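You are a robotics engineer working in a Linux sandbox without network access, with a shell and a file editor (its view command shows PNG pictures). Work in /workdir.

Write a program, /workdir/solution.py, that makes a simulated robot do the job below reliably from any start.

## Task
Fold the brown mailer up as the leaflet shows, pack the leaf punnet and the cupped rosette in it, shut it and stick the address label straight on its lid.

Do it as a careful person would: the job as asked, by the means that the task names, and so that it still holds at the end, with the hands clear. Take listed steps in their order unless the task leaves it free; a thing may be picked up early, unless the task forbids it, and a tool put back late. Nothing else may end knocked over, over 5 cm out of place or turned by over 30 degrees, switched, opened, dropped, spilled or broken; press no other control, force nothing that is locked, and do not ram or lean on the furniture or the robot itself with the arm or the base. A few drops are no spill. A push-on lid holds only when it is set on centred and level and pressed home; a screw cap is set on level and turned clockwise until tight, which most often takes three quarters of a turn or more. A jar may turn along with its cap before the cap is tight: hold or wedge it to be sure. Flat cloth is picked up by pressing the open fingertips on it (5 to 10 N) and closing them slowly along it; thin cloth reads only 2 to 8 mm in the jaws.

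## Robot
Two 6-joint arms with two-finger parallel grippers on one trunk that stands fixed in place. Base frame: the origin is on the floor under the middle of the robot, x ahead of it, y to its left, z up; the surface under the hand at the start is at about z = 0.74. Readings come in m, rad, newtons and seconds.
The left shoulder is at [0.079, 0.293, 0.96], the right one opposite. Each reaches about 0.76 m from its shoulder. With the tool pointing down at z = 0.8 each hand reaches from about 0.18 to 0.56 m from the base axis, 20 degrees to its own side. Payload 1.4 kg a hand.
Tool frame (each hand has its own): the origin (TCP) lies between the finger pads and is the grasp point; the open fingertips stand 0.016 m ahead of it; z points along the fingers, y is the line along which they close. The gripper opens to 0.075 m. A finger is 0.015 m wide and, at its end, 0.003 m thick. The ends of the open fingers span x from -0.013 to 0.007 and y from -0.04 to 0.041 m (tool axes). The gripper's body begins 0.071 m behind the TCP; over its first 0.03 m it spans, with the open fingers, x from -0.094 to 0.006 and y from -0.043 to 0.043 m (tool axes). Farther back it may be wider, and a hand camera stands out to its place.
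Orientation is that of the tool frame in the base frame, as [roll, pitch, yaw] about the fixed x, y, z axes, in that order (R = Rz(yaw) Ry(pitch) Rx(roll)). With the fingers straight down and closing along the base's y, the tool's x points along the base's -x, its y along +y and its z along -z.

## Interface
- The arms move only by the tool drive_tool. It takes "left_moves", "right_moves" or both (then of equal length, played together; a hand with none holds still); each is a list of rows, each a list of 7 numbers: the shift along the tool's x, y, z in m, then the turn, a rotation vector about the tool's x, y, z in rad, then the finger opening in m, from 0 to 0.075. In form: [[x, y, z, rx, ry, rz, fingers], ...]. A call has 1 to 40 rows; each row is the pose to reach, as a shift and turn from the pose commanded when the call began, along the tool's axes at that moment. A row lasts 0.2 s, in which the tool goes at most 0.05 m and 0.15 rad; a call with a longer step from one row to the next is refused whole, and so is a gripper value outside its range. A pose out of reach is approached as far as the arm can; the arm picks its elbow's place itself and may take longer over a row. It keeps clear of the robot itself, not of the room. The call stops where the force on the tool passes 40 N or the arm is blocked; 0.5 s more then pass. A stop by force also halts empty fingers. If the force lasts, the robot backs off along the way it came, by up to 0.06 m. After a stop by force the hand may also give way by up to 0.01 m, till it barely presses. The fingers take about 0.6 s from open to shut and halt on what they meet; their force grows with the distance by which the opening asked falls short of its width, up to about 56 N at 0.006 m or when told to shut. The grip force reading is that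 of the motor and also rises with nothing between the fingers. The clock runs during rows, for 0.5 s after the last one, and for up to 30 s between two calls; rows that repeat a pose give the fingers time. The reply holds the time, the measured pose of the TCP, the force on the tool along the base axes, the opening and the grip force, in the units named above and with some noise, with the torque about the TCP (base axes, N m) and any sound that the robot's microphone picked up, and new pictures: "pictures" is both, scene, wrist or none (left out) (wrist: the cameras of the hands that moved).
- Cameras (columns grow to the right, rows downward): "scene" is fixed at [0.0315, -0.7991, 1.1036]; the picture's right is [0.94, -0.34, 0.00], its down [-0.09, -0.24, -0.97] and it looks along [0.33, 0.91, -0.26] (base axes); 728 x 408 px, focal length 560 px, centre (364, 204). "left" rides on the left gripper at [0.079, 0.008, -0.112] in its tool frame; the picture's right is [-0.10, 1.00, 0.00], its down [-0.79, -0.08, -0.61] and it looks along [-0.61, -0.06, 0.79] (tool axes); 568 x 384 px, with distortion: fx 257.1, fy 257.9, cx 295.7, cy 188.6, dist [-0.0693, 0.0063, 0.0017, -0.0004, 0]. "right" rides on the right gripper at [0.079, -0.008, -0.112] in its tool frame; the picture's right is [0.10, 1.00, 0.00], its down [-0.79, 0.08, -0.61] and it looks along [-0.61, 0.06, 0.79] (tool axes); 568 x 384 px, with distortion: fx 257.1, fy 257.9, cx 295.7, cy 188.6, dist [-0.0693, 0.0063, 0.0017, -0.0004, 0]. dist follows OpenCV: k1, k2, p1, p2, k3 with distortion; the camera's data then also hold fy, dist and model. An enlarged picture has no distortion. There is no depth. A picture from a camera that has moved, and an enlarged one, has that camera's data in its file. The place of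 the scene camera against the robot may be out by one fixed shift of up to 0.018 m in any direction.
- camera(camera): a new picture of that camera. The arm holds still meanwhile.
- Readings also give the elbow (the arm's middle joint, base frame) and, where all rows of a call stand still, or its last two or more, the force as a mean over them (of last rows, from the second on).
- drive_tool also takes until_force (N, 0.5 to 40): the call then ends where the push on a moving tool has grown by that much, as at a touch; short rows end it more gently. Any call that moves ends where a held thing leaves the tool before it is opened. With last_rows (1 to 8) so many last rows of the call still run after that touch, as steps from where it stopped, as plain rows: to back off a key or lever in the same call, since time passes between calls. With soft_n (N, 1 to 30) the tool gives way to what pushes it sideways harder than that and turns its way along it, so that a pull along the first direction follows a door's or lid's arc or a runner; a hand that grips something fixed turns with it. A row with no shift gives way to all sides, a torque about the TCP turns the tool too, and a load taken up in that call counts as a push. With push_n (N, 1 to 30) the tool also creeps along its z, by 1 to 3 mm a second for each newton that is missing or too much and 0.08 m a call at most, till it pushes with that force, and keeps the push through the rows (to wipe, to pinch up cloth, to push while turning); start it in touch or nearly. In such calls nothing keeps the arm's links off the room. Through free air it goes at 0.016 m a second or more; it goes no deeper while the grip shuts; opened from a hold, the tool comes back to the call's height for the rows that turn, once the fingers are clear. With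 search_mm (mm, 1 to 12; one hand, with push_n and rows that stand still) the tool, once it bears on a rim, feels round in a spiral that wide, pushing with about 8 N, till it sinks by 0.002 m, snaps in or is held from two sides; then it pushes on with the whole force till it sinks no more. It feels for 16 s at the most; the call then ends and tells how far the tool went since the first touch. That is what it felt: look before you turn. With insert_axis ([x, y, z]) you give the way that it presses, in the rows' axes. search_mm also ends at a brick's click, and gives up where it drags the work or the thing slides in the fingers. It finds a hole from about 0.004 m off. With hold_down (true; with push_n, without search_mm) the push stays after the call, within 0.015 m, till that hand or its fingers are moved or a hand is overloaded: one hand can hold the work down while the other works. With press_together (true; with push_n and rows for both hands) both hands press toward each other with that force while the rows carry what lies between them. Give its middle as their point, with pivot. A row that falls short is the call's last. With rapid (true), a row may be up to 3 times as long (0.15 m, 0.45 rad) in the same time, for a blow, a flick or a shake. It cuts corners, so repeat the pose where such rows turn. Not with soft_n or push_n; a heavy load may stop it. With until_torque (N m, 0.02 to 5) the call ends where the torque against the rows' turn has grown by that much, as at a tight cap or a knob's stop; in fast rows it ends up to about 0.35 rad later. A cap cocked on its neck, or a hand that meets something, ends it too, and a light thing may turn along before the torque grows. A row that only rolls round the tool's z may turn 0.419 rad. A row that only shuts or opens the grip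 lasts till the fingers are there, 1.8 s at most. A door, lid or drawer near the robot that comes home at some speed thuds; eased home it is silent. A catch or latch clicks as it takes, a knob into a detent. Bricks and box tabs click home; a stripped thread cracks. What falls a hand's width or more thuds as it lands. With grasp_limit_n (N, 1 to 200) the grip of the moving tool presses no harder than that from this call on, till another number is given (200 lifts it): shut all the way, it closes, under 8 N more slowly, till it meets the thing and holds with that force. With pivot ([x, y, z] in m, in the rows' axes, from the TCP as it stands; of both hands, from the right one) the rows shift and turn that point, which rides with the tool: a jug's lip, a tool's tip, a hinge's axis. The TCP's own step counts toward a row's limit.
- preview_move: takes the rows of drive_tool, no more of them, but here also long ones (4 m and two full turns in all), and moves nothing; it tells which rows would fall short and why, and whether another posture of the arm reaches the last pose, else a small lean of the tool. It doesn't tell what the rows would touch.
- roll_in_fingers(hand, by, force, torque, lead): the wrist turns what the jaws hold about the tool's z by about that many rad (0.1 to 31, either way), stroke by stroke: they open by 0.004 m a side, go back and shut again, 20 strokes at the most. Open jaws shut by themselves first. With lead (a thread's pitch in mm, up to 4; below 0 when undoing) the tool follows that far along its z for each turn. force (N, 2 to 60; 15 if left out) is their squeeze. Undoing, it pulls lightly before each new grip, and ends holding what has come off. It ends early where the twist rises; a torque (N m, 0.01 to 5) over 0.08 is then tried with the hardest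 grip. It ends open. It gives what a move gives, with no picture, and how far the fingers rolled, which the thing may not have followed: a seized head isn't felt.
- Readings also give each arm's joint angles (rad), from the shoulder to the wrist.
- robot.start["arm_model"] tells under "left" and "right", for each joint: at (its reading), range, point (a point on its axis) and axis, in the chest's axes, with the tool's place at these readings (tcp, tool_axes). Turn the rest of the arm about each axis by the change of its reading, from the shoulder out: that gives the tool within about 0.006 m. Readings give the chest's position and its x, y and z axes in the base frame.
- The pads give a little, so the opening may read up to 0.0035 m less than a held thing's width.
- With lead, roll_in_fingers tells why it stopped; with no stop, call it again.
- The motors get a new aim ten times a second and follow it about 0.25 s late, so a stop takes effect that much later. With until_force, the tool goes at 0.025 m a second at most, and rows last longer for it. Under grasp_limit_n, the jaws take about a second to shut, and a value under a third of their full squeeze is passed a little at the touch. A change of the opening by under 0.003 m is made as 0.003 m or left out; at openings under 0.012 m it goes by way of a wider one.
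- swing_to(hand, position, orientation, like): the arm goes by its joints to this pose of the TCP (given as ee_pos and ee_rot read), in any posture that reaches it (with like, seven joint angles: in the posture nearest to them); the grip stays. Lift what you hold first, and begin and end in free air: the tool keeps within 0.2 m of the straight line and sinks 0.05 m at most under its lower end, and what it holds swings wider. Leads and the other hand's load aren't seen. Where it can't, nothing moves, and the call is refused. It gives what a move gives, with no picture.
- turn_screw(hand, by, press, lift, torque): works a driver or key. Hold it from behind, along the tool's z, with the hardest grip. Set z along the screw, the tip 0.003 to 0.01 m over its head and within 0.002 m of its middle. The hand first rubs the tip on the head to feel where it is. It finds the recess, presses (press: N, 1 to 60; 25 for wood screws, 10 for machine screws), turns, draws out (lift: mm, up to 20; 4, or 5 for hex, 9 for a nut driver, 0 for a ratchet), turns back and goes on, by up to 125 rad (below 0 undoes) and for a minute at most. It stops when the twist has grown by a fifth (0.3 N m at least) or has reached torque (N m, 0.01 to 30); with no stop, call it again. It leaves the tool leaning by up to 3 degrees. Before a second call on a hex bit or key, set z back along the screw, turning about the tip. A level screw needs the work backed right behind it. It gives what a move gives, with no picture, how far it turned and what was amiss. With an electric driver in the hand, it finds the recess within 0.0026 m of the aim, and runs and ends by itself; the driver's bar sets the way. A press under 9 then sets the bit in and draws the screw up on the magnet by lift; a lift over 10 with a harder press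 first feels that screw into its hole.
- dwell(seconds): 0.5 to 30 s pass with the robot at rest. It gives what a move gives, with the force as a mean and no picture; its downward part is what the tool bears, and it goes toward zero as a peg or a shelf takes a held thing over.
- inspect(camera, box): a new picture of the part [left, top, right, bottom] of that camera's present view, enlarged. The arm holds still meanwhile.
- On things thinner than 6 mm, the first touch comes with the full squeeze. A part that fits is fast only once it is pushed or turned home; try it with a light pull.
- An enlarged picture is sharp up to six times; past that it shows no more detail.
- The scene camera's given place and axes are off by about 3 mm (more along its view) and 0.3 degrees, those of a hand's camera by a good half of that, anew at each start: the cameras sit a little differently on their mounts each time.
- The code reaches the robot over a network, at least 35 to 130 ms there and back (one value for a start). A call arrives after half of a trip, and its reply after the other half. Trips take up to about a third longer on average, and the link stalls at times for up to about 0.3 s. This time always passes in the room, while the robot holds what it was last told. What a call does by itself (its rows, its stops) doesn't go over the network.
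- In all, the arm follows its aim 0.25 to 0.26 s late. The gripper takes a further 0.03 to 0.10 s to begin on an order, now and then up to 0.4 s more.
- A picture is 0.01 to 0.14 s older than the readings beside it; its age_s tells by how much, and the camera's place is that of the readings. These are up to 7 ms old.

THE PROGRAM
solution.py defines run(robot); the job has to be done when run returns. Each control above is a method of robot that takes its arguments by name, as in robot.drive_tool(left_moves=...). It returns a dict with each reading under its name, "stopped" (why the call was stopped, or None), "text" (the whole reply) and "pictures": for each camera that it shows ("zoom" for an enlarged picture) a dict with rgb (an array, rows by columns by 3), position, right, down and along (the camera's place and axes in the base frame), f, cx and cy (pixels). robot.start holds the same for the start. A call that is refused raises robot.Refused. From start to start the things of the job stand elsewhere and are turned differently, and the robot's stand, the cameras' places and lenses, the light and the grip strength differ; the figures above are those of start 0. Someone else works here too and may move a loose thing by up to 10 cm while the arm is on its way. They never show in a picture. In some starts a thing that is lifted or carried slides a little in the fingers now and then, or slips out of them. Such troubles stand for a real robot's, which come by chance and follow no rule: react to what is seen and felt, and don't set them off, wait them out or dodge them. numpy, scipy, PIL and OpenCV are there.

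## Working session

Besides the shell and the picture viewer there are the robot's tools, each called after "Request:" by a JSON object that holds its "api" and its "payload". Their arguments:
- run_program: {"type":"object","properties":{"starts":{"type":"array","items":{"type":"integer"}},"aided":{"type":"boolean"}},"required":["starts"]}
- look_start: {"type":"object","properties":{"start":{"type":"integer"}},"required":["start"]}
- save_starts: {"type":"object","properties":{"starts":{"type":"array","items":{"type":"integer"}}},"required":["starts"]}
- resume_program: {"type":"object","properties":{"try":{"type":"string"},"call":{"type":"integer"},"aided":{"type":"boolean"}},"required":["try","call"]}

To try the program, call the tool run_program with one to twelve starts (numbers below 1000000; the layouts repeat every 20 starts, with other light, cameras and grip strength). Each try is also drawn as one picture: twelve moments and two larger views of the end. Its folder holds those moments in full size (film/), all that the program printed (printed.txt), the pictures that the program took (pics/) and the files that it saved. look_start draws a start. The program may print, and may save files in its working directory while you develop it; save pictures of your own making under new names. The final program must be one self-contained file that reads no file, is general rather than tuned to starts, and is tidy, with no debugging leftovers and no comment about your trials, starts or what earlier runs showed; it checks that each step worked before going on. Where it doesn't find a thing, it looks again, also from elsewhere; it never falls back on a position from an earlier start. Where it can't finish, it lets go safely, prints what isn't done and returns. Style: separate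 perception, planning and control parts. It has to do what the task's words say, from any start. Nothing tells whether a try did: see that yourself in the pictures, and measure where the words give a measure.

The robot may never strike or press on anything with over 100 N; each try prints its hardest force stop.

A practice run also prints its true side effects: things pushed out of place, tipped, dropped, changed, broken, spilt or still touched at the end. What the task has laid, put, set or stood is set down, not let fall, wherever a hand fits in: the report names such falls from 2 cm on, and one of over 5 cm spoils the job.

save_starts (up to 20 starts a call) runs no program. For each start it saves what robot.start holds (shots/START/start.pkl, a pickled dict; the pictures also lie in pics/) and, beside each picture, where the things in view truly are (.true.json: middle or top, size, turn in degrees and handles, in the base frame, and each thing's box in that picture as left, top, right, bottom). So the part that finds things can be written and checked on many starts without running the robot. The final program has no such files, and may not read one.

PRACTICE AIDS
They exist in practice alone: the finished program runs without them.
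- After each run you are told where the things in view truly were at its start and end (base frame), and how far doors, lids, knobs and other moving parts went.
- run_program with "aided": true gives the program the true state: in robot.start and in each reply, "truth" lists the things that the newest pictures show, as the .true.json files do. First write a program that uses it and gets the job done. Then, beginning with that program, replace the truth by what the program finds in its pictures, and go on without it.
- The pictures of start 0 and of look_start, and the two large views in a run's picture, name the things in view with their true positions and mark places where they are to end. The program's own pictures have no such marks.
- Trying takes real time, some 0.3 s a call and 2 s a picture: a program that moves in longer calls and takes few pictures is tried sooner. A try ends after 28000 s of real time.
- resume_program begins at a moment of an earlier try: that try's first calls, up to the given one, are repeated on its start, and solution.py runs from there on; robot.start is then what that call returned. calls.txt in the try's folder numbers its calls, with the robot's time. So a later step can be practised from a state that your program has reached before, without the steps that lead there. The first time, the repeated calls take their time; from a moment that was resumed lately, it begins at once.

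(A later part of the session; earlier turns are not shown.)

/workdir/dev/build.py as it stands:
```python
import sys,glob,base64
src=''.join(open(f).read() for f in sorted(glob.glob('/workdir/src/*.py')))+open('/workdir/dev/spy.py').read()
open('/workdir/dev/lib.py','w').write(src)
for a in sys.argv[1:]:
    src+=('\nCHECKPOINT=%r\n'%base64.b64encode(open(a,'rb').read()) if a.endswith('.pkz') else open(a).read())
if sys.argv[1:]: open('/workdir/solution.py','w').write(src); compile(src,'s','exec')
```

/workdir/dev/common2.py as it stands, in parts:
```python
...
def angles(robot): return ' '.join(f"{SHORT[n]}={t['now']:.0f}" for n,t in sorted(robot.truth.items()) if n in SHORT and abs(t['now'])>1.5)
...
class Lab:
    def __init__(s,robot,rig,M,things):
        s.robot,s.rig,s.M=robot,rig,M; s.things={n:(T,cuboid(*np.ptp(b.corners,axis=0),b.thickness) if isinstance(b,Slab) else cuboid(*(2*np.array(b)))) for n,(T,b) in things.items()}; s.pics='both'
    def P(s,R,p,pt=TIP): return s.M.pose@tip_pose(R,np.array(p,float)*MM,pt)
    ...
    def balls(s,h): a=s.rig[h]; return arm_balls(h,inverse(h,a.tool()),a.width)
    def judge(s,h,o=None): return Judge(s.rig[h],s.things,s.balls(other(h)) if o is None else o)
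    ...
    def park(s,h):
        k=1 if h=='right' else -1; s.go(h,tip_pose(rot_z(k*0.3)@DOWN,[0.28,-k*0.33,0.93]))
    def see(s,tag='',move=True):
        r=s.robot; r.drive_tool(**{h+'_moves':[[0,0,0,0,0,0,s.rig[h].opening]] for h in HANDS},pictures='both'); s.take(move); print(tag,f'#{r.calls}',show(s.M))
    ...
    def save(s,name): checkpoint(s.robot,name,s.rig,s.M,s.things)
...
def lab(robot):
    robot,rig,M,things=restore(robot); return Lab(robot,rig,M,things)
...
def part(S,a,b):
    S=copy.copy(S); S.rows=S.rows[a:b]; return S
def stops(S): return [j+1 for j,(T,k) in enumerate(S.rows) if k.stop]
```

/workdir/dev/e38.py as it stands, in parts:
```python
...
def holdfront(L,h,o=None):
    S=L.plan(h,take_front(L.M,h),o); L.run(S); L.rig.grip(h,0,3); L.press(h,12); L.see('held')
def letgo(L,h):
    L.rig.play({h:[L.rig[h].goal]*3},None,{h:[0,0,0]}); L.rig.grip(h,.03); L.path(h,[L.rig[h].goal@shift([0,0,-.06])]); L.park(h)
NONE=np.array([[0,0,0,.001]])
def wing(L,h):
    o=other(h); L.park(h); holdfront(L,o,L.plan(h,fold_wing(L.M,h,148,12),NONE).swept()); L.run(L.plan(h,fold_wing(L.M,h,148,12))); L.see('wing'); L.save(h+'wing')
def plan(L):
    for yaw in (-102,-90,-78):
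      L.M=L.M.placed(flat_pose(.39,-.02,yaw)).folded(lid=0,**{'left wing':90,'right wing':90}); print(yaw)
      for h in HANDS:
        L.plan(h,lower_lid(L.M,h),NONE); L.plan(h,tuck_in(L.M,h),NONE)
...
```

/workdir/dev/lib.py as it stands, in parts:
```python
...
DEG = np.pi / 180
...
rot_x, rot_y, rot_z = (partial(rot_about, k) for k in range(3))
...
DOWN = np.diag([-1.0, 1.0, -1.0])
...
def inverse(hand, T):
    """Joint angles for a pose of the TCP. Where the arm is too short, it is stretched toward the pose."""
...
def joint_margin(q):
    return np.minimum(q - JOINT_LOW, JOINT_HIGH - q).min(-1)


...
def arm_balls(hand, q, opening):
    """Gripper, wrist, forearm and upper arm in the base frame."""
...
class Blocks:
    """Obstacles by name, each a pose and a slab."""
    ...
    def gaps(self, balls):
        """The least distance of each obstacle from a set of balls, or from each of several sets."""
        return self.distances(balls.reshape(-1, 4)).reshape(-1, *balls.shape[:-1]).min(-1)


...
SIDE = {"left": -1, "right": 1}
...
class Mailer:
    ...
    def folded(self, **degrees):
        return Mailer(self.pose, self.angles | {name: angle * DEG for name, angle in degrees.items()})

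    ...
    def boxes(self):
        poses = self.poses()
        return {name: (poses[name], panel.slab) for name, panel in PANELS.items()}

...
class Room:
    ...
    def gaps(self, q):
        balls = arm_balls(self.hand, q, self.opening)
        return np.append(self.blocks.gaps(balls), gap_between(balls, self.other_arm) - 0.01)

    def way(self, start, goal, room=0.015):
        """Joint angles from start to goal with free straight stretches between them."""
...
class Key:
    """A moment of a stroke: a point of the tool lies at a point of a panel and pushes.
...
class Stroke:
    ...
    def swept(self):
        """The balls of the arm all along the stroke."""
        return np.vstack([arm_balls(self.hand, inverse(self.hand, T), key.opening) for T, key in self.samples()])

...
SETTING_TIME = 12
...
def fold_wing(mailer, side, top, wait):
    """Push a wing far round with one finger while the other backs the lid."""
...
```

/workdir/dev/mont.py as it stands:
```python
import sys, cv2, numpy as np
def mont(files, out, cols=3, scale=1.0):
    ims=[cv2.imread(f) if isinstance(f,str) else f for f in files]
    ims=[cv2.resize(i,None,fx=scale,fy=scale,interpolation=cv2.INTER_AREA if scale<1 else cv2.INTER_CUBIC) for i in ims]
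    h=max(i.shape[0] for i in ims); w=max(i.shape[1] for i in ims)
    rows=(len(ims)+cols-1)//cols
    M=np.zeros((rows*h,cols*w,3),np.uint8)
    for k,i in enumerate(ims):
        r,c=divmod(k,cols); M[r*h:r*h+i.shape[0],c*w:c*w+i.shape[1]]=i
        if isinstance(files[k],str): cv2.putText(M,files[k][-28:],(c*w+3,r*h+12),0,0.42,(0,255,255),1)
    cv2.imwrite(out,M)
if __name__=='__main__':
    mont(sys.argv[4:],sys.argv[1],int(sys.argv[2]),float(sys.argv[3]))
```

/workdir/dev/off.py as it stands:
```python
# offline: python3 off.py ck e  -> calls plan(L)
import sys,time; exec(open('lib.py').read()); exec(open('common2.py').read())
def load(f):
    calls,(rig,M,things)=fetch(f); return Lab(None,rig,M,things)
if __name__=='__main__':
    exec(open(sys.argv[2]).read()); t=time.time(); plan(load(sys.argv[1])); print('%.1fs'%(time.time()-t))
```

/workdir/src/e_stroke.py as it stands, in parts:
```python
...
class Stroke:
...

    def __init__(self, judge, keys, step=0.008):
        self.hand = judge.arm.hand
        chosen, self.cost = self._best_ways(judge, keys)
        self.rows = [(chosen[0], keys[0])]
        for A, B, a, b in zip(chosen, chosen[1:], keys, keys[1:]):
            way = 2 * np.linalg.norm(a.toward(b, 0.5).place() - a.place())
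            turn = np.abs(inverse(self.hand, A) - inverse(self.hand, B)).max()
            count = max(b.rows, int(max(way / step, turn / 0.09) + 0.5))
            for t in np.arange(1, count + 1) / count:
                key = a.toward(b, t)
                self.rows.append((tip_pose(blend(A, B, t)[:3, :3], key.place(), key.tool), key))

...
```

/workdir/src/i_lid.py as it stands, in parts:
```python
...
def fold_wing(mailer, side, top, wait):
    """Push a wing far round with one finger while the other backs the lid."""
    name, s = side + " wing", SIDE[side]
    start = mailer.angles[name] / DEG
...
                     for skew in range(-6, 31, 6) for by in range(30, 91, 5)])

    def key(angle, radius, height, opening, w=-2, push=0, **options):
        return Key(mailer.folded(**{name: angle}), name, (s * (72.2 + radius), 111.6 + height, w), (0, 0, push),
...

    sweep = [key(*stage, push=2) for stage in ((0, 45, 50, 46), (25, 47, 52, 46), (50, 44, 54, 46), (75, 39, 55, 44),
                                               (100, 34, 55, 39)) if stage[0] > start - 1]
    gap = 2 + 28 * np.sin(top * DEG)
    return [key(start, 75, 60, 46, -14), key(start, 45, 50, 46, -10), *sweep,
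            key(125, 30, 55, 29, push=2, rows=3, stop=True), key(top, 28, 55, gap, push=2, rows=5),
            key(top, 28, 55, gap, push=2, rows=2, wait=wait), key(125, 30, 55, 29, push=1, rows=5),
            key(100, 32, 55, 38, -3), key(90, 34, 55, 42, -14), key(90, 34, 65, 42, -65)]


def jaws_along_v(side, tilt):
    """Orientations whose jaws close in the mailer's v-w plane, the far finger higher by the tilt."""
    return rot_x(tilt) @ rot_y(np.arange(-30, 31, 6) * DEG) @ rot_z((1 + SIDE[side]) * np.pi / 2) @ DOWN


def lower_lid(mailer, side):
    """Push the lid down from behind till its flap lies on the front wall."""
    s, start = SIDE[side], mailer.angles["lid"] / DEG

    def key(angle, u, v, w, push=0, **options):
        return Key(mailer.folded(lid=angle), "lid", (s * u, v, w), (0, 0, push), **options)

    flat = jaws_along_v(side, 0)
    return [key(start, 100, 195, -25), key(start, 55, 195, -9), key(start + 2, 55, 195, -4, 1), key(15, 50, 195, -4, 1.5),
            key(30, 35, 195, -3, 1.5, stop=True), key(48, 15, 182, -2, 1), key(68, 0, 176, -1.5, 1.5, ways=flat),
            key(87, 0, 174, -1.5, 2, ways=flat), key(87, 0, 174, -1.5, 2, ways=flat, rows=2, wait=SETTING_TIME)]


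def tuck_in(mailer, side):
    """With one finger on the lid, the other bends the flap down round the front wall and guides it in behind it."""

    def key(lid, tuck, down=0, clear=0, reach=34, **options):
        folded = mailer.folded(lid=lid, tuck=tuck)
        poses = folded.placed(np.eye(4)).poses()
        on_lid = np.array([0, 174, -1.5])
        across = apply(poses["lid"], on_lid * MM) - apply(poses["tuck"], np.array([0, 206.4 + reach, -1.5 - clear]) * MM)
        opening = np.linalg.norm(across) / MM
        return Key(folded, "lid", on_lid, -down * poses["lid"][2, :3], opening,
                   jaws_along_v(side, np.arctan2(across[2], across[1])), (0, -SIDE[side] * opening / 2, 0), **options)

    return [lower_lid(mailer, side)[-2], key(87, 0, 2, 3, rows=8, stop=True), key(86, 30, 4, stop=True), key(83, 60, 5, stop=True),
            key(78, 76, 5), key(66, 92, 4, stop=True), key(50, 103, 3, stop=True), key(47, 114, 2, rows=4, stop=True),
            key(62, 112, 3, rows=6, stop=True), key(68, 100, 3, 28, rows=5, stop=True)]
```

Request:
{"api": "resume_program", "payload": {"try": "065_start1", "call": 261, "aided": true}}

```text
start 1: the program ran to its end; ended at 917 s after 104 calls; force stops 0; side effects: post box front is still touched; picture: runs/070_start1/film.png
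truly, at the start (base frame, m): brown mailer middle [0.282, -0.097, 0.741], turned -84.0 degrees; leaf punnet middle [0.357, 0.23, 0.76], turned -59.0 degrees; brown mailer inside top [0.286, -0.096, 0.743], turned -84.0 degrees; cupped rosette middle [0.442, 0.282, 0.763], turned -59.0 degrees; address label middle [0.419, -0.427, 0.815], turned -106.0 degrees; brown mailer right back ear middle [0.371, -0.189, 0.741], turned to 0.0 degrees (shut 90.0, open 0.0); brown mailer right outer wall middle [0.294, -0.211, 0.741], turned to -0.0 degrees (shut 90.0, open 0.0); brown mailer left inner wall middle [0.264, 0.086, 0.741], turned to -0.0 degrees (shut 90.0, open 0.0); brown mailer right wall top middle [0.298, -0.246, 0.741], turned to -0.0 degrees (shut 90.0, open 0.0); brown mailer left wall top middle [0.267, 0.052, 0.741], turned to -0.0 degrees (shut 90.0, open 0.0); brown mailer back wall middle [0.363, -0.088, 0.741], turned to -0.0 degrees (shut 90.0, open 0.0); brown mailer right inner wall middle [0.301, -0.28, 0.741], turned to -0.0 degrees (shut 90.0, open 0.0); brown mailer right lid wing middle [0.45, -0.175, 0.741], turned to 0.0 degrees (shut 90.0, open 0.0); brown mailer left outer wall middle [0.271, 0.018, 0.741], turned to -0.0 degrees (shut 90.0, open 0.0); brown mailer left back ear middle [0.351, 0.012, 0.741], turned to 0.0 degrees (shut 90.0, open 0.0); brown mailer right front ear middle [0.214, -0.206, 0.741], turned to -0.0 degrees (shut 90.0, open 0.0)
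truly, at the end (base frame, m): brown mailer middle [0.402, -0.018, 0.742], turned -99.0 degrees; leaf punnet middle [0.397, -0.043, 0.752], turned -10.0 degrees; brown mailer inside top [0.406, -0.018, 0.743], turned -99.0 degrees; cupped rosette middle [0.417, 0.018, 0.755], turned -9.0 degrees; address label middle [0.419, -0.427, 0.815], turned -106.0 degrees; brown mailer front wall middle [0.353, -0.009, 0.773], turned to 89.2 degrees (shut 90.0, open 0.0); brown mailer right wall top middle [0.389, -0.097, 0.804], turned to 94.5 degrees (shut 90.0, open 0.0); brown mailer right outer wall middle [0.388, -0.1, 0.773], turned to 89.6 degrees (shut 90.0, open 0.0); brown mailer left lid wing middle [0.44, 0.049, 0.852], turned to 91.0 degrees (shut 90.0, open 0.0); brown mailer left wall top middle [0.415, 0.062, 0.805], turned to 88.7 degrees (shut 90.0, open 0.0); brown mailer back wall middle [0.451, -0.026, 0.773], turned to 89.4 degrees (shut 90.0, open 0.0); brown mailer right lid wing middle [0.435, -0.119, 0.852], turned to 0.7 degrees (shut 90.0, open 0.0); brown mailer lid middle [0.451, -0.026, 0.852], turned to 0.7 degrees (shut 90.0, open 0.0); brown mailer left back ear middle [0.443, 0.057, 0.772], turned to 89.4 degrees (shut 90.0, open 0.0); brown mailer left outer wall middle [0.416, 0.065, 0.773], turned to 89.6 degrees (shut 90.0, open 0.0); brown mailer left inner wall middle [0.414, 0.058, 0.774], turned to 90.7 degrees (shut 90.0, open 0.0)
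truly, parts that move: brown mailer right back ear turns from 90 (shut) to 0 (open) degrees: 0 at the start, 0 to 89.4 on the way, 89.4 at the end; brown mailer right outer wall turns from 90 (shut) to 0 (open) degrees: -0 at the start, -0 to 89.6 on the way, 89.6 at the end; brown mailer left inner wall turns from 90 (shut) to 0 (open) degrees: -0 at the start, -0 to 90.7 on the way, 90.7 at the end; brown mailer right wall top turns from 90 (shut) to 0 (open) degrees: -0 at the start, -0 to 94.5 on the way, 94.5 at the end; brown mailer left wall top turns from 90 (shut) to 0 (open) degrees: -0 at the start, -0 to 88.7 on the way, 88.7 at the end; brown mailer back wall turns from 90 (shut) to 0 (open) degrees: -0 at the start, -0 to 91.2 on the way, 89.4 at the end; brown mailer right inner wall turns from 90 (shut) to 0 (open) degrees: -0 at the start, -0 to 84.8 on the way, 84.8 at the end; brown mailer right lid wing turns from 90 (shut) to 0 (open) degrees: 0 at the start, 0 to 1.4 on the way, 0.7 at the end
x #262 F=90 B=89 lo=90 lt=89 li=91 lfe=89 lbe=89 ro=90 rt=94 ri=85 rfe=89 rbe=93 (391 -20 0 -102.1)
rosette 0.0471 5.8 [-4.4   1.46 -1.36]
[-0.31  2.92 -0.46] [-1. -1.  3.]
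up #290 F=90 B=90 lo=90 lt=89 li=91 lfe=89 lbe=89 ro=90 rt=94 ri=85 rfe=89 rbe=93 (393 -22 0 -101.1)
(array([-38.21,   9.93,  12.36]), -11.0, 0)
back #294 F=90 B=89 lo=90 lt=89 li=91 lfe=89 lbe=89 ro=90 rt=94 ri=85 rfe=89 rbe=93 (393 -22 0 -101.1)
punnet 0.0512 7.2 [ 1.88 -0.31  0.35]
[-1.1   2.18  0.26] [-0. -1.  2.]
up #320 F=90 B=90 lo=90 lt=89 li=91 lfe=89 lbe=89 ro=90 rt=94 ri=85 rfe=89 rbe=93 (394 -22 0 -100.4)
(array([25.28,  0.74,  9.43]), -10.0, 0)
back #324 F=90 B=89 lo=90 lt=89 li=91 lfe=89 lbe=89 ro=90 rt=94 ri=85 rfe=89 rbe=93 (394 -22 0 -100.5)
checkpoint packed call 325
 plan 1.1 40 rows (0,0,29) (12,12,29) (17,18,29) (17,18,29) (17,18,29) (12,12,29) {}
 plan 0.5 17 rows (359,180,41) (359,180,41) (359,180,41) (359,180,41) (359,180,41) (359,180,41) {}
held #335 F=90 B=90 lo=90 lt=89 li=91 lfe=89 lbe=89 ro=90 rt=94 ri=85 rfe=89 rbe=93 (395 -21 0 -99.8)
 plan 1.1 40 rows (0,0,29) (12,12,29) (18,18,29) (18,18,29) (18,18,29) (12,12,29) {}
   [ 52.  37. 126.] [ 57.  24. 118.] [ 2. -2.  0.] 29 F=91 B=91 L=8 lo=90 lt=89 li=91 lfe=89 lbe=89 ro=90 rt=94 ri=85 rfe=89 rbe=93 (396 -21 1 -99.7)
   [ 44.  47. 127.] [ 50.  34. 118.] [ 3. -3. -0.] 16 F=90 B=91 L=3 lo=90 lt=89 li=91 lfe=89 lbe=89 ro=90 rt=94 ri=85 rfe=89 rbe=93 (395 -21 1 -99.8)
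wing #342 F=91 B=91 lo=90 lt=89 li=91 lfe=89 lbe=89 ro=90 rt=94 ri=85 rfe=89 rbe=93 (395 -22 1 -99.9)
checkpoint rightwing call 342
 plan 1.2 40 rows (186,186,29) (180,180,29) (174,174,29) (174,174,35) (174,174,29) (180,180,29) {}
 plan 0.6 17 rows (180,359,42) (180,359,42) (180,359,42) (180,359,42) (180,359,42) (180,359,42) {}
held #357 F=90 B=91 lo=90 lt=89 li=91 lfe=89 lbe=89 ro=90 rt=94 ri=85 rfe=89 rbe=93 (402 -17 1 -99.2)
 plan 1.3 40 rows (186,186,29) (180,180,29) (174,174,29) (174,174,35) (174,174,29) (180,180,29) {}
   [-58.  20. 115.] [-57.  20. 116.] [-3. -4.  0.] 29 F=89 B=90 lo=89 lt=89 li=91 lfe=89 lbe=89 lw=130 ro=90 rt=94 ri=85 rfe=89 rbe=89 (402 -17 0 -99.3)
   [-53.  34. 115.] [-50.  29. 117.] [-2. -4.  1.] 15 F=89 B=90 lo=89 lt=89 li=91 lfe=89 lbe=89 lw=152 ro=90 rt=94 ri=85 rfe=89 rbe=89 (402 -18 0 -99.3)
wing #365 F=89 B=89 lo=90 lt=89 li=91 lfe=89 lbe=89 lw=91 ro=90 rt=94 ri=85 rfe=89 rbe=93 (402 -18 0 -99.3)
checkpoint leftwing call 365
```

```bash
cd /workdir; grep -n "^#33[6-9]\|^#34[0-2]" runs/070_start1/log.txt; ls runs/070_start1/pics | grep -v json | tr '\n' ' ' | tail -c 600; ls runs/070_start1/film
```

```text
1587:#336 drive_tool {'right_moves': 30}
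1608:#337 drive_tool {'right_moves': 2}
1629:#338 drive_tool {'right_moves': 18, 'pictures': 'both'}
1650:#339 drive_tool {'right_moves': 7, 'pictures': 'both'}
1673:#340 dwell {'seconds': 12}
1695:#341 drive_tool {'right_moves': 15}
1716:#342 drive_tool {'left_moves': 1, 'right_moves': 1, 'pictures': 'both'}
333_left.png 333_right.png 333_scene.png 334_left.png 334_right.png 334_scene.png 363_left.png 363_right.png 363_scene.png 367_left.png 367_right.png 367_scene.png 394_left.png 394_right.png 394_scene.png 398_left.png 398_right.png 398_scene.png 409_left.png 409_right.png 409_scene.png 412_right.png 412_scene.png 413_right.png 413_scene.png 416_left.png 416_right.png 416_scene.png 431_left.png 431_right.png 431_scene.png 435_left.png 435_scene.png 436_left.png 436_scene.png 439_left.png 439_right.png 439_scene.png 00_681s.png
01_683s.png
02_722s.png
03_741s.png
04_780s.png
05_797s.png
06_818s.png
07_832s.png
08_849s.png
09_898s.png
10_900s.png
11_917s.png
```

```bash
cd /workdir; p=runs/070_start1/pics; python3 dev/mont.py dev/a.png 2 1.1 $p/412_scene.png $p/412_right.png $p/435_scene.png $p/435_left.png; sed -n 1608,1650p runs/070_start1/log.txt | grep -i "right_ee\|right_j\|^#"
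```

```text
#337 drive_tool {'right_moves': 2}
right_ee_pos: [0.4609, -0.1842, 0.8756]
right_ee_rot: [3.11, -0.506, 1.424]
right_joint angles: [-0.003, 0.501, 0.0, 1.798, 0.726, 1.075, 1.752]
#338 drive_tool {'right_moves': 18, 'pictures': 'both'}
right_ee_pos: [0.4417, -0.0745, 0.8814]
right_ee_rot: [3.044, -0.515, 1.765]
right_joint angles: [0.264, 0.571, 0.0, 1.672, 0.749, 1.068, 1.705]
#339 drive_tool {'right_moves': 7, 'pictures': 'both'}
```

View /workdir/dev/a.png

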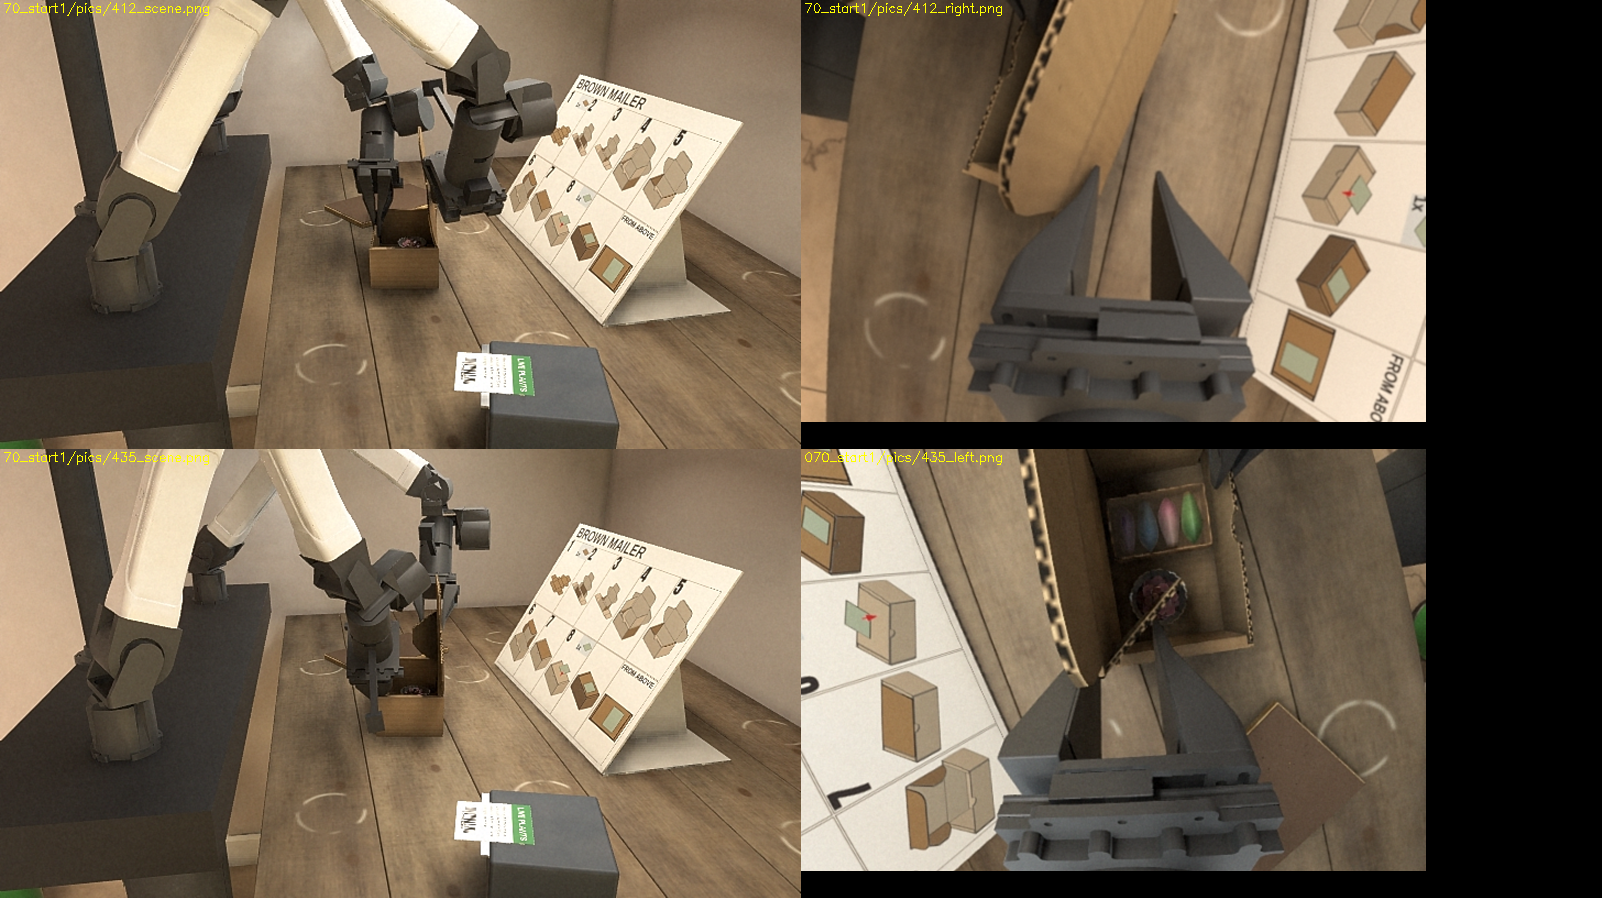

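```bash
cd /workdir/dev; sed -i '/^def run/,$d' e38.py; cat > e39.py <<'E'
def run(robot):
    L=lab(robot); h='right'; L.park(h); holdfront(L,'left',L.plan(h,fold_wing(L.M,h,148,12),NONE).swept()); L.save('held')
    keys=fold_wing(L.M,h,148,12)
    for k in keys[:8]: k.stop=True
    L.run(L.plan(h,keys)); L.see('wing'); L.save('rightwing')
E
python3 build.py ../runs/070_start1/ck_packed.pkz common2.py e38.py e39.py
```

```text
(no output)
```

Request:
{"api": "resume_program", "payload": {"try": "070_start1", "call": 325, "aided": true}}

```text
start 1: the program ran to its end; ended at 854 s after 24 calls; force stops 0; side effects: post box front is still touched; picture: runs/071_start1/film.png
truly, at the start (base frame, m): brown mailer middle [0.282, -0.097, 0.741], turned -84.0 degrees; leaf punnet middle [0.357, 0.23, 0.76], turned -59.0 degrees; brown mailer inside top [0.286, -0.096, 0.743], turned -84.0 degrees; cupped rosette middle [0.442, 0.282, 0.763], turned -59.0 degrees; address label middle [0.419, -0.427, 0.815], turned -106.0 degrees; brown mailer right back ear middle [0.371, -0.189, 0.741], turned to 0.0 degrees (shut 90.0, open 0.0); brown mailer right outer wall middle [0.294, -0.211, 0.741], turned to -0.0 degrees (shut 90.0, open 0.0); brown mailer left inner wall middle [0.264, 0.086, 0.741], turned to -0.0 degrees (shut 90.0, open 0.0); brown mailer right wall top middle [0.298, -0.246, 0.741], turned to -0.0 degrees (shut 90.0, open 0.0); brown mailer left wall top middle [0.267, 0.052, 0.741], turned to -0.0 degrees (shut 90.0, open 0.0); brown mailer back wall middle [0.363, -0.088, 0.741], turned to -0.0 degrees (shut 90.0, open 0.0); brown mailer right inner wall middle [0.301, -0.28, 0.741], turned to -0.0 degrees (shut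 90.0, open 0.0); brown mailer right lid wing middle [0.45, -0.175, 0.741], turned to 0.0 degrees (shut 90.0, open 0.0); brown mailer left outer wall middle [0.271, 0.018, 0.741], turned to -0.0 degrees (shut 90.0, open 0.0); brown mailer left back ear middle [0.351, 0.012, 0.741], turned to 0.0 degrees (shut 90.0, open 0.0); brown mailer right front ear middle [0.214, -0.206, 0.741], turned to -0.0 degrees (shut 90.0, open 0.0)
truly, at the end (base frame, m): brown mailer middle [0.395, -0.022, 0.742], turned -100.0 degrees; leaf punnet middle [0.391, -0.047, 0.752], turned -10.0 degrees; brown mailer inside top [0.399, -0.022, 0.743], turned -100.0 degrees; cupped rosette middle [0.412, 0.014, 0.755], turned -10.0 degrees; address label middle [0.419, -0.427, 0.815], turned -106.0 degrees; brown mailer front wall middle [0.347, -0.013, 0.773], turned to 90.0 degrees (shut 90.0, open 0.0); brown mailer right lid wing middle [0.423, -0.123, 0.852], turned to 0.6 degrees (shut 90.0, open 0.0); brown mailer left inner wall middle [0.408, 0.053, 0.774], turned to 90.7 degrees (shut 90.0, open 0.0); brown mailer left outer wall middle [0.41, 0.06, 0.773], turned to 89.6 degrees (shut 90.0, open 0.0); brown mailer left wall top middle [0.409, 0.057, 0.805], turned to 88.7 degrees (shut 90.0, open 0.0); brown mailer back wall middle [0.443, -0.03, 0.774], turned to 91.0 degrees (shut 90.0, open 0.0); brown mailer right wall top middle [0.381, -0.101, 0.804], turned to 94.5 degrees (shut 90.0, open 0.0); brown mailer left lid wing middle [0.456, 0.064, 0.852], turned to 1.0 degrees (shut 90.0, open 0.0); brown mailer lid middle [0.44, -0.03, 0.852], turned to 2.1 degrees (shut 90.0, open 0.0); brown mailer right inner wall middle [0.382, -0.097, 0.774], turned to 84.8 degrees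 (shut 90.0, open 0.0); brown mailer right outer wall middle [0.381, -0.104, 0.773], turned to 89.6 degrees (shut 90.0, open 0.0)
truly, parts that move: brown mailer right back ear turns from 90 (shut) to 0 (open) degrees: 0 at the start, 0 to 0 on the way, 0 at the end; brown mailer right outer wall turns from 90 (shut) to 0 (open) degrees: -0 at the start, -0 to 89.6 on the way, 89.6 at the end; brown mailer left inner wall turns from 90 (shut) to 0 (open) degrees: -0 at the start, -0 to 90.7 on the way, 90.7 at the end; brown mailer right wall top turns from 90 (shut) to 0 (open) degrees: -0 at the start, -0 to 94.5 on the way, 94.5 at the end; brown mailer left wall top turns from 90 (shut) to 0 (open) degrees: -0 at the start, -0 to 88.7 on the way, 88.7 at the end; brown mailer back wall turns from 90 (shut) to 0 (open) degrees: -0 at the start, -0 to 91.2 on the way, 91 at the end; brown mailer right inner wall turns from 90 (shut) to 0 (open) degrees: -0 at the start, -0 to 84.8 on the way, 84.8 at the end; brown mailer right lid wing turns from 90 (shut) to 0 (open) degrees: 0 at the start, 0 to 11.4 on the way, 0.6 at the end
 plan 1.1 40 rows (0,0,29) (12,12,29) (17,18,29) (17,18,29) (17,18,29) (12,12,29) {}
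 plan 0.5 17 rows (359,180,41) (359,180,41) (359,180,41) (359,180,41) (359,180,41) (359,180,41) {}
held #334 F=90 B=90 lo=90 lt=89 li=91 lfe=89 lbe=89 ro=90 rt=94 ri=85 rfe=89 rbe=93 (395 -22 0 -100.3)
checkpoint held call 334
 plan 1.1 40 rows (360,360,29) (12,11,29) (17,17,29) (17,17,29) (17,17,29) (11,11,29) {}
   [148.  64. 127.] [147.  63. 122.] [-0.  2. -1.] 46 F=90 B=90 lo=90 lt=89 li=91 lfe=89 lbe=89 ro=90 rt=94 ri=85 rfe=89 rbe=93 (396 -22 0 -99.9)
   [117.  59. 114.] [117.  59. 112.] [ 1. -4. -1.] 46 F=90 B=90 lo=90 lt=89 li=91 lfe=89 lbe=89 ro=90 rt=94 ri=85 rfe=89 rbe=93 (396 -22 0 -99.9)
   [114.  33. 119.] [116.  32. 115.] [-0.  5. -1.] 46 F=91 B=91 L=6 lo=90 lt=89 li=91 lfe=89 lbe=89 ro=90 rt=94 ri=85 rfe=89 rbe=93 rw=9 (396 -22 1 -99.9)
   [100.  26. 123.] [102.  18. 117.] [ 3. -0.  0.] 45 F=91 B=91 L=12 lo=90 lt=89 li=91 lfe=89 lbe=89 ro=90 rt=94 ri=85 rfe=89 rbe=93 rw=11 (396 -22 1 -99.9)
   [ 81.  27. 125.] [ 84.  13. 118.] [ 2.  2. -1.] 45 F=91 B=91 L=16 lo=90 lt=89 li=91 lfe=89 lbe=89 ro=90 rt=94 ri=85 rfe=89 rbe=93 (395 -22 1 -99.9)
   [ 62.  31. 127.] [ 68.  16. 118.] [ 3. -1.  1.] 38 F=91 B=91 L=11 lo=90 lt=89 li=91 lfe=89 lbe=89 ro=90 rt=94 ri=85 rfe=89 rbe=93 (395 -22 1 -99.9)
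   [ 50.  38. 126.] [ 57.  24. 118.] [ 2. -2. -1.] 28 F=91 B=91 L=6 lo=90 lt=89 li=91 lfe=89 lbe=89 ro=90 rt=94 ri=85 rfe=89 rbe=93 (395 -22 1 -99.9)
   [ 44.  47. 127.] [ 50.  34. 118.] [ 1. -2. -0.] 17 F=90 B=91 L=3 lo=90 lt=89 li=91 lfe=89 lbe=89 ro=90 rt=94 ri=85 rfe=89 rbe=93 (396 -22 1 -99.9)
   [ 44.  47. 127.] [ 50.  34. 118.] [ 2. -3.  1.] 17 F=90 B=91 L=3 lo=90 lt=89 li=91 lfe=89 lbe=89 ro=90 rt=94 ri=85 rfe=89 rbe=93 (396 -22 1 -99.9)
wing #349 F=90 B=91 lo=90 lt=89 li=91 lfe=89 lbe=89 ro=90 rt=94 ri=85 rfe=89 rbe=93 (395 -22 0 -99.9)
checkpoint rightwing call 349
```

```bash
cd /workdir; python3 - <<'E'
s=open('src/i_lid.py').read()
a=s.index('    ways = np.array([rot_z(s * skew'); b=s.index('    gap = 2 + 28')
s=s[:a]+'''    ways = np.array([rot_z(s * skew * DEG) @ rot_y(s * by * DEG) @ rot_z((1 - s) * np.pi / 2) @ DOWN
                     for skew in range(-6, 31, 6) for by in range(40, 71, 5)])

    def key(angle, radius, height, opening, w=-2, push=0, lid=0, **options):
        return Key(mailer.folded(**{name: angle, "lid": lid}), name, (s * (72.2 + radius), 111.6 + height, w),
                   (0, 0, push), opening, ways, (0, -s * opening / 2, 0), **options)

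    sweep = [key(22, 46, 45, 46, push=3.5, lid=7, rows=5), key(42, 46, 46, 46, push=3, lid=7, rows=5, stop=True),
             key(60, 44, 51, 46, push=2, lid=3), key(80, 39, 55, 44, push=2), key(100, 34, 55, 39, push=2)]
    sweep = [step for step in sweep if step.mailer.angles[name] > start * DEG]
'''+s[b:]
s=s.replace("key(start, 75, 60, 46, -14), key(start, 45, 50, 46, -10), *sweep","key(start, 75, 58, 46, -16), key(start, 45, 45, 46, -12), *sweep")
open('src/i_lid.py','w').write(s)
E
cd dev; cat > e39.py <<'E'
def run(robot):
    L=lab(robot); h='right'
    keys=fold_wing(L.M,h,148,12)
    for k in keys[2:6]: k.stop=True
    L.run(L.plan(h,keys)); L.see('wing'); L.park(h); letgo(L,'left'); wing(L,'left')
    h='left'; S=L.plan(h,lower_lid(L.M,h)); n=stops(S); L.run(part(S,0,n[0])); letgo(L,'right'); L.see('free'); L.run(part(S,n[0],None),False); L.see('lid'); L.save('lid')
    L.run(L.plan(h,tuck_in(L.M,h)),False); L.save('in')
E
python3 build.py ../runs/071_start1/ck_held.pkz common2.py e38.py e39.py
```

```text
(no output)
```

Request:
{"api": "resume_program", "payload": {"try": "071_start1", "call": 334, "aided": true}}

```text
start 1: the program ran to its end; ended at 981 s after 58 calls; force stops 0; side effects: post box front is still touched; post box right side is still touched; post box left side is still touched; post box back is still touched; post box lid is still touched; picture: runs/072_start1/film.png
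truly, at the start (base frame, m): brown mailer middle [0.282, -0.097, 0.741], turned -84.0 degrees; leaf punnet middle [0.357, 0.23, 0.76], turned -59.0 degrees; brown mailer inside top [0.286, -0.096, 0.743], turned -84.0 degrees; cupped rosette middle [0.442, 0.282, 0.763], turned -59.0 degrees; address label middle [0.419, -0.427, 0.815], turned -106.0 degrees; brown mailer right back ear middle [0.371, -0.189, 0.741], turned to 0.0 degrees (shut 90.0, open 0.0); brown mailer right outer wall middle [0.294, -0.211, 0.741], turned to -0.0 degrees (shut 90.0, open 0.0); brown mailer left inner wall middle [0.264, 0.086, 0.741], turned to -0.0 degrees (shut 90.0, open 0.0); brown mailer right wall top middle [0.298, -0.246, 0.741], turned to -0.0 degrees (shut 90.0, open 0.0); brown mailer left wall top middle [0.267, 0.052, 0.741], turned to -0.0 degrees (shut 90.0, open 0.0); brown mailer back wall middle [0.363, -0.088, 0.741], turned to -0.0 degrees (shut 90.0, open 0.0); brown mailer right inner wall middle [0.301, -0.28, 0.741], turned to -0.0 degrees (shut 90.0, open 0.0); brown mailer right lid wing middle [0.45, -0.175, 0.741], turned to 0.0 degrees (shut 90.0, open 0.0); brown mailer left outer wall middle [0.271, 0.018, 0.741], turned to -0.0 degrees (shut 90.0, open 0.0); brown mailer left back ear middle [0.351, 0.012, 0.741], turned to 0.0 degrees (shut 90.0, open 0.0); brown mailer right front ear middle [0.214, -0.206, 0.741], turned to -0.0 degrees (shut 90.0, open 0.0)
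truly, at the end (base frame, m): brown mailer middle [0.213, -0.137, 0.743], turned -90.0 degrees; leaf punnet middle [0.216, -0.16, 0.753], turned 2.0 degrees; cupped rosette middle [0.195, -0.086, 0.755], turned 15.0 degrees; address label middle [0.419, -0.427, 0.815], turned -106.0 degrees; brown mailer back wall middle [0.26, -0.136, 0.777], turned to 91.2 degrees (shut 90.0, open 0.0); brown mailer left lid wing middle [0.21, -0.064, 0.83], turned to 87.6 degrees (shut 90.0, open 0.0); brown mailer lid middle [0.228, -0.137, 0.845], turned to 35.5 degrees (shut 90.0, open 0.0); brown mailer left wall top middle [0.21, -0.056, 0.806], turned to 88.4 degrees (shut 90.0, open 0.0); brown mailer left inner wall middle [0.211, -0.06, 0.776], turned to 90.9 degrees (shut 90.0, open 0.0); brown mailer left outer wall middle [0.211, -0.053, 0.775], turned to 89.6 degrees (shut 90.0, open 0.0); brown mailer tuck flap middle [0.18, -0.137, 0.903], turned to 1.1 degrees (shut 90.0, open 0.0); brown mailer right lid wing middle [0.21, -0.207, 0.83], turned to 93.2 degrees (shut 90.0, open 0.0); brown mailer front wall middle [0.163, -0.137, 0.772], turned to 90.3 degrees (shut 90.0, open 0.0); brown mailer right wall top middle [0.21, -0.217, 0.806], turned to 94.2 degrees (shut 90.0, open 0.0); brown mailer right inner wall middle [0.211, -0.213, 0.775], turned to 85.1 degrees (shut 90.0, open 0.0); brown mailer right outer wall middle [0.211, -0.22, 0.775], turned to 89.6 degrees (shut 90.0, open 0.0)
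truly, parts that move: brown mailer right back ear turns from 90 (shut) to 0 (open) degrees: 0 at the start, 0 to 89.4 on the way, 89.4 at the end; brown mailer right outer wall turns from 90 (shut) to 0 (open) degrees: -0 at the start, -0 to 89.6 on the way, 89.6 at the end; brown mailer left inner wall turns from 90 (shut) to 0 (open) degrees: -0 at the start, -0 to 90.9 on the way, 90.9 at the end; brown mailer right wall top turns from 90 (shut) to 0 (open) degrees: -0 at the start, -0 to 94.5 on the way, 94.2 at the end; brown mailer left wall top turns from 90 (shut) to 0 (open) degrees: -0 at the start, -0 to 88.7 on the way, 88.4 at the end; brown mailer back wall turns from 90 (shut) to 0 (open) degrees: -0 at the start, -0 to 91.2 on the way, 91.2 at the end; brown mailer right inner wall turns from 90 (shut) to 0 (open) degrees: -0 at the start, -0 to 85.1 on the way, 85.1 at the end; brown mailer right lid wing turns from 90 (shut) to 0 (open) degrees: 0 at the start, 0 to 158.8 on the way, 93.2 at the end
 rbe=89 rw=94 (404 -19 0 -98.7)
   [-55.  35. 113.] [-50.  32. 118.] [-1. -5.  0.] 17 F=89 B=90 L=-3 lo=89 lt=89 li=91 lfe=89 lbe=89 lw=145 ro=90 rt=94 ri=85 rfe=89 rbe=89 rw=94 (404 -19 0 -99.1)
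wing #372 F=89 B=89 lo=89 lt=89 li=91 lfe=89 lbe=89 lw=86 ro=90 rt=94 ri=85 rfe=89 rbe=89 rw=94 (404 -20 0 -99.1)
checkpoint leftwing call 372
 plan 351.4 42 rows (90,205,46) (90,186,55) (65,185,41) (27,181,37) (0,180,17) (0,0,11) {'joints': 104.0, 'stretch': 8.9, 'other arm': 212.9}
   [-48.  43. 150.] [-35.  12. 137.] [-3.  9.  4.] 0 F=90 B=91 L=5 T=11 lo=90 lt=89 li=91 lfe=89 lbe=89 lw=86 ro=90 rt=94 ri=85 rfe=89 rbe=89 rw=93 (404 -19 1 -98.7)
free #381 F=90 B=91 lo=90 lt=89 li=91 lfe=89 lbe=89 lw=86 ro=89 rt=94 ri=85 rfe=89 rbe=89 rw=94 (381 -28 0 -75.6)
   [-1.  2. 74.] [-7. 13. 68.] [-3. -2.  7.] 0 F=90 B=91 L=24 lo=90 lt=89 li=91 lfe=89 lbe=89 lw=86 ro=90 rt=94 ri=85 rfe=89 rbe=89 rw=93 (317 -89 0 -80.7)
lid #384 F=90 B=91 L=26 lo=90 lt=89 li=91 lfe=89 lbe=89 lw=86 ro=90 rt=94 ri=85 rfe=89 rbe=89 rw=93 (317 -89 0 -80.7)
checkpoint lid call 384
 plan 1.4 35 rows (360,180,11) (0,164,12) (359,251,19) (358,230,19) (358,252,27) (359,247,16) {}
   [ 4.  6. 60.] [  0. -15.  66.] [ 3.  6. -0.] 66 F=90 B=91 L=17 lo=90 lt=88 li=91 lfe=89 lbe=89 lw=86 ro=89 rt=94 ri=85 rfe=89 rbe=89 rw=93 (213 -136 2 -90.0) tilt u0 v-3
   [ 5.  4. 75.] [  0. -15.  67.] [-5.  4.  6.] 66 F=90 B=91 L=35 lo=90 lt=88 li=91 lfe=89 lbe=89 lw=88 ro=90 rt=94 ri=85 rfe=89 rbe=89 rw=93 (210 -137 0 -90.0)
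   [ 5. -4. 83.] [  0. -14.  70.] [2. 4. 9.] 59 F=90 B=91 L=46 lo=90 lt=88 li=91 lfe=89 lbe=89 lw=88 ro=90 rt=94 ri=85 rfe=89 rbe=89 rw=93 (210 -137 -0 -90.0)
   [-1. -9. 82.] [ 0. -9. 88.] [-0. -0.  0.] 47 F=90 B=91 L=38 lo=90 lt=88 li=91 lfe=89 lbe=89 lw=88 ro=90 rt=94 ri=85 rfe=89 rbe=89 rw=93 (213 -136 1 -90.0) tilt u0 v-2
   [-7. -2. 88.] [ -0.  -0. 103.] [ 3.  1. -1.] 43 F=90 B=91 L=22 lo=90 lt=88 li=91 lfe=89 lbe=89 lw=86 ro=89 rt=94 ri=85 rfe=89 rbe=89 rw=93 (213 -135 -0 -89.9)
   [-6. -3. 90.] [ -0.   2. 105.] [ 4.  1. -2.] 41 F=90 B=91 L=22 lo=90 lt=88 li=91 lfe=89 lbe=89 lw=86 ro=89 rt=94 ri=85 rfe=89 rbe=89 rw=93 (213 -135 -0 -89.9)
   [ -6. -10.  82.] [ 0. -7. 92.] [-4.  1.  3.] 40 F=90 B=91 L=43 lo=90 lt=88 li=91 lfe=89 lbe=89 lw=88 ro=90 rt=94 ri=85 rfe=89 rbe=89 rw=93 (213 -135 0 -89.9)
   [-6.  8. 81.] [  0. -10.  86.] [-4.  4. -0.] 68 F=90 B=91 L=36 lo=90 lt=88 li=91 lfe=89 lbe=89 lw=88 ro=90 rt=94 ri=85 rfe=89 rbe=89 rw=93 (213 -137 2 -90.0) tilt u0 v-2
checkpoint in call 392
```

```bash
cd /workdir; python3 - <<'E'
s=open('src/i_lid.py').read()
a=s.index('def lower_lid'); b=s.index('def tuck_in')
s=s[:a]+'''def lid_key(mailer, side, angle, u, v, w, push=0, **options):
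    return Key(mailer.folded(lid=angle), "lid", (SIDE[side] * u, v, w), (0, 0, push), **options)


def start_lid(mailer, side):
    """Push the lid from behind till its crease has given way."""
    key, start = partial(lid_key, mailer, side), mailer.angles["lid"] / DEG
    return [key(start, 100, 198, -28), key(start, 45, 198, -12), key(start + 3, 45, 198, -4, 1), key(22, 40, 198, -4, 1.5),
            key(22, 40, 198, -4, 1, rows=2, stop=True)]


def lower_lid(mailer, side):
    """Push the lid on till its flap lies on the front wall. The finger rubs toward the hinge, which steadies the box."""
    key, flat = partial(lid_key, mailer, side), jaws_along_v(side, 0)
    return [key(35, 25, 190, -3, 1), key(50, 10, 181, -2, 1), key(68, 0, 174, -1.5, 1.5, ways=flat),
            key(87, 0, 172, -1.5, 2, ways=flat), key(87, 0, 172, -1.5, 2, ways=flat, rows=2, wait=SETTING_TIME)]


'''+s[b:]
s=s.replace("[0, 174, -1.5]","[0, 173, -1.5]")
open('src/i_lid.py','w').write(s)
s=open('src/e_stroke.py').read()
s=s.replace('''    def __init__(self, judge, keys, step=0.008):
        self.hand = judge.arm.hand
''','''    def __init__(self, judge, keys, step=0.008):
        self.hand = judge.arm.hand
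''')
open('src/e_stroke.py','w').write(s)
E
cd dev; cat > e39.py <<'E'
def after(S,keys):
    T,k=S.rows[-1]; k=copy.copy(k); k.ways=T[None,:3,:3]; k.stop=False; k.wait=0; k.rigid=False; return [k]+keys
def plan(L):
    h='left'; S=L.plan(h,start_lid(L.M,h)); b=L.balls('right')
    for l in (10,15,20,25,30):
        B=Blocks(L.M.folded(lid=l).boxes()); print(l,{k:round(v*1000) for k,v in zip(B.names,B.gaps(b)) if v<.012})
    S=L.plan(h,after(S,lower_lid(L.M,h)),NONE)
def run(robot):
    L=lab(robot); h='left'; L.see('x')
    S=L.plan(h,start_lid(L.M,h)); L.run(S); letgo(L,'right'); L.see('free'); keys=lower_lid(L.M,h)
    for k in keys[:3]: k.stop=True
    S=L.plan(h,after(S,keys)); L.run(S,False); L.see('lid'); L.save('lid')
    L.run(L.plan(h,after(S,tuck_in(L.M,h)[1:])),False); L.save('in')
E
python3 build.py; cat e38.py e39.py > t.py; python3 off.py ../runs/072_start1/ck_leftwing.pkz t.py; python3 build.py ../runs/072_start1/ck_leftwing.pkz common2.py e38.py e39.py
```

```text
 plan 3.6 18 rows (105,205,46) (105,199,48) (105,194,51) (93,183,57) (90,182,50) (90,185,41) {'stretch': 0.5, 'tuck': 0.6}
10 {'front': -8, 'tuck': 6, 'right inner': 12, 'right wing': -4}
15 {'front': -8, 'tuck': 0, 'right inner': 12, 'right wing': -1}
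20 {'front': -8, 'tuck': -1, 'right inner': 12, 'right wing': 0}
25 {'front': -8, 'tuck': 2, 'right inner': 12, 'right wing': 1}
30 {'front': -8, 'tuck': 1, 'right inner': 12, 'right wing': -3}
 plan 2.1 21 rows (90,185,41) (65,185,41) (42,185,41) (17,182,37) (0,180,27) (0,180,24) {}
0.7s
```

```bash
cd /workdir/dev; cat > t.py <<'E'
def plan(L):
    h='right'; M=L.M.folded(**{'right wing':90,'left wing':90})
    for u in (25,35,45):
      for w in (40,48):
        for b in (42,50,58,66):
            T=L.P(rot_y(b*DEG)@rot_z(np.pi)@DOWN,(u,-49,w)); q=inverse(h,T); out=[]
            for l,g in ((0,.03),(12,.003),(22,.003),(22,.022),(30,.003)):
                B=Blocks({k:v for k,v in M.folded(lid=l).boxes().items() if k!='front'}); G=B.gaps(arm_balls(h,q,g)); out.append('%s%.0f'%(B.names[G.argmin()][-4:],G.min()*1000))
            print(u,w,b,'m%.2f'%joint_margin(q),*out)
E
python3 off.py ../runs/072_start1/ck_leftwing.pkz t.py
```

```text
25 40 42 m0.79 wing1 wing-8 wing-5 wing-10 wing-9
25 40 50 m0.69 wing2 wing-4 wing-4 wing-7 wing-7
25 40 58 m0.60  top2 wing-2 wing-1 wing-10 wing-6
25 40 66 m0.53  top-6  top-6  top-6  top-6  top-6
25 48 42 m0.80 wing2 wing-2 wing-4 wing-12 tuck-10
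25 48 50 m0.69 wing2 wing-2 wing-1 wing-9 tuck-9
25 48 58 m0.60 wing4 wing2 wing-4 wing-11 tuck-7
25 48 66 m0.53  top2  top2 wing-1 wing-7 wing-4
35 40 42 m0.77 wing2 wing-4 wing-2 wing-7 tuck-6
35 40 50 m0.67 wing3 wing0 wing-3 wing-12 tuck-5
35 40 58 m0.58 nner-3 nner-3 nner-3 wing-5 wing-3
35 40 66 m0.52 nner-8 nner-8 nner-8 nner-8 nner-8
35 48 42 m0.77 wing3 wing1 wing-2 wing-7 tuck-10
35 48 50 m0.67 wing3 wing7 wing-0 wing-7 tuck-9
35 48 58 m0.58  top3  top3 wing-2 wing-6 tuck-5
35 48 66 m0.51  top-3  top-3  top-3  top-3  top-3
45 40 42 m0.74 wing2 nner3 wing-3 wing-9 tuck-6
45 40 50 m0.65  top-2  top-2  top-2 wing-5 tuck-5
45 40 58 m0.56  top-7  top-7  top-7  top-7  top-7
45 40 66 m0.50 uter-11 uter-11 uter-11 uter-11 uter-11
45 48 42 m0.75 wing5 wing6 wing3 wing-3 tuck-10
45 48 50 m0.65  top3  top3 wing2 wing-4 tuck-9
45 48 58 m0.57 nner-2 nner-2 nner-2 nner-2 wing-2
45 48 66 m0.50 nner-6 nner-6 nner-6 nner-6 nner-6
0.1s
```

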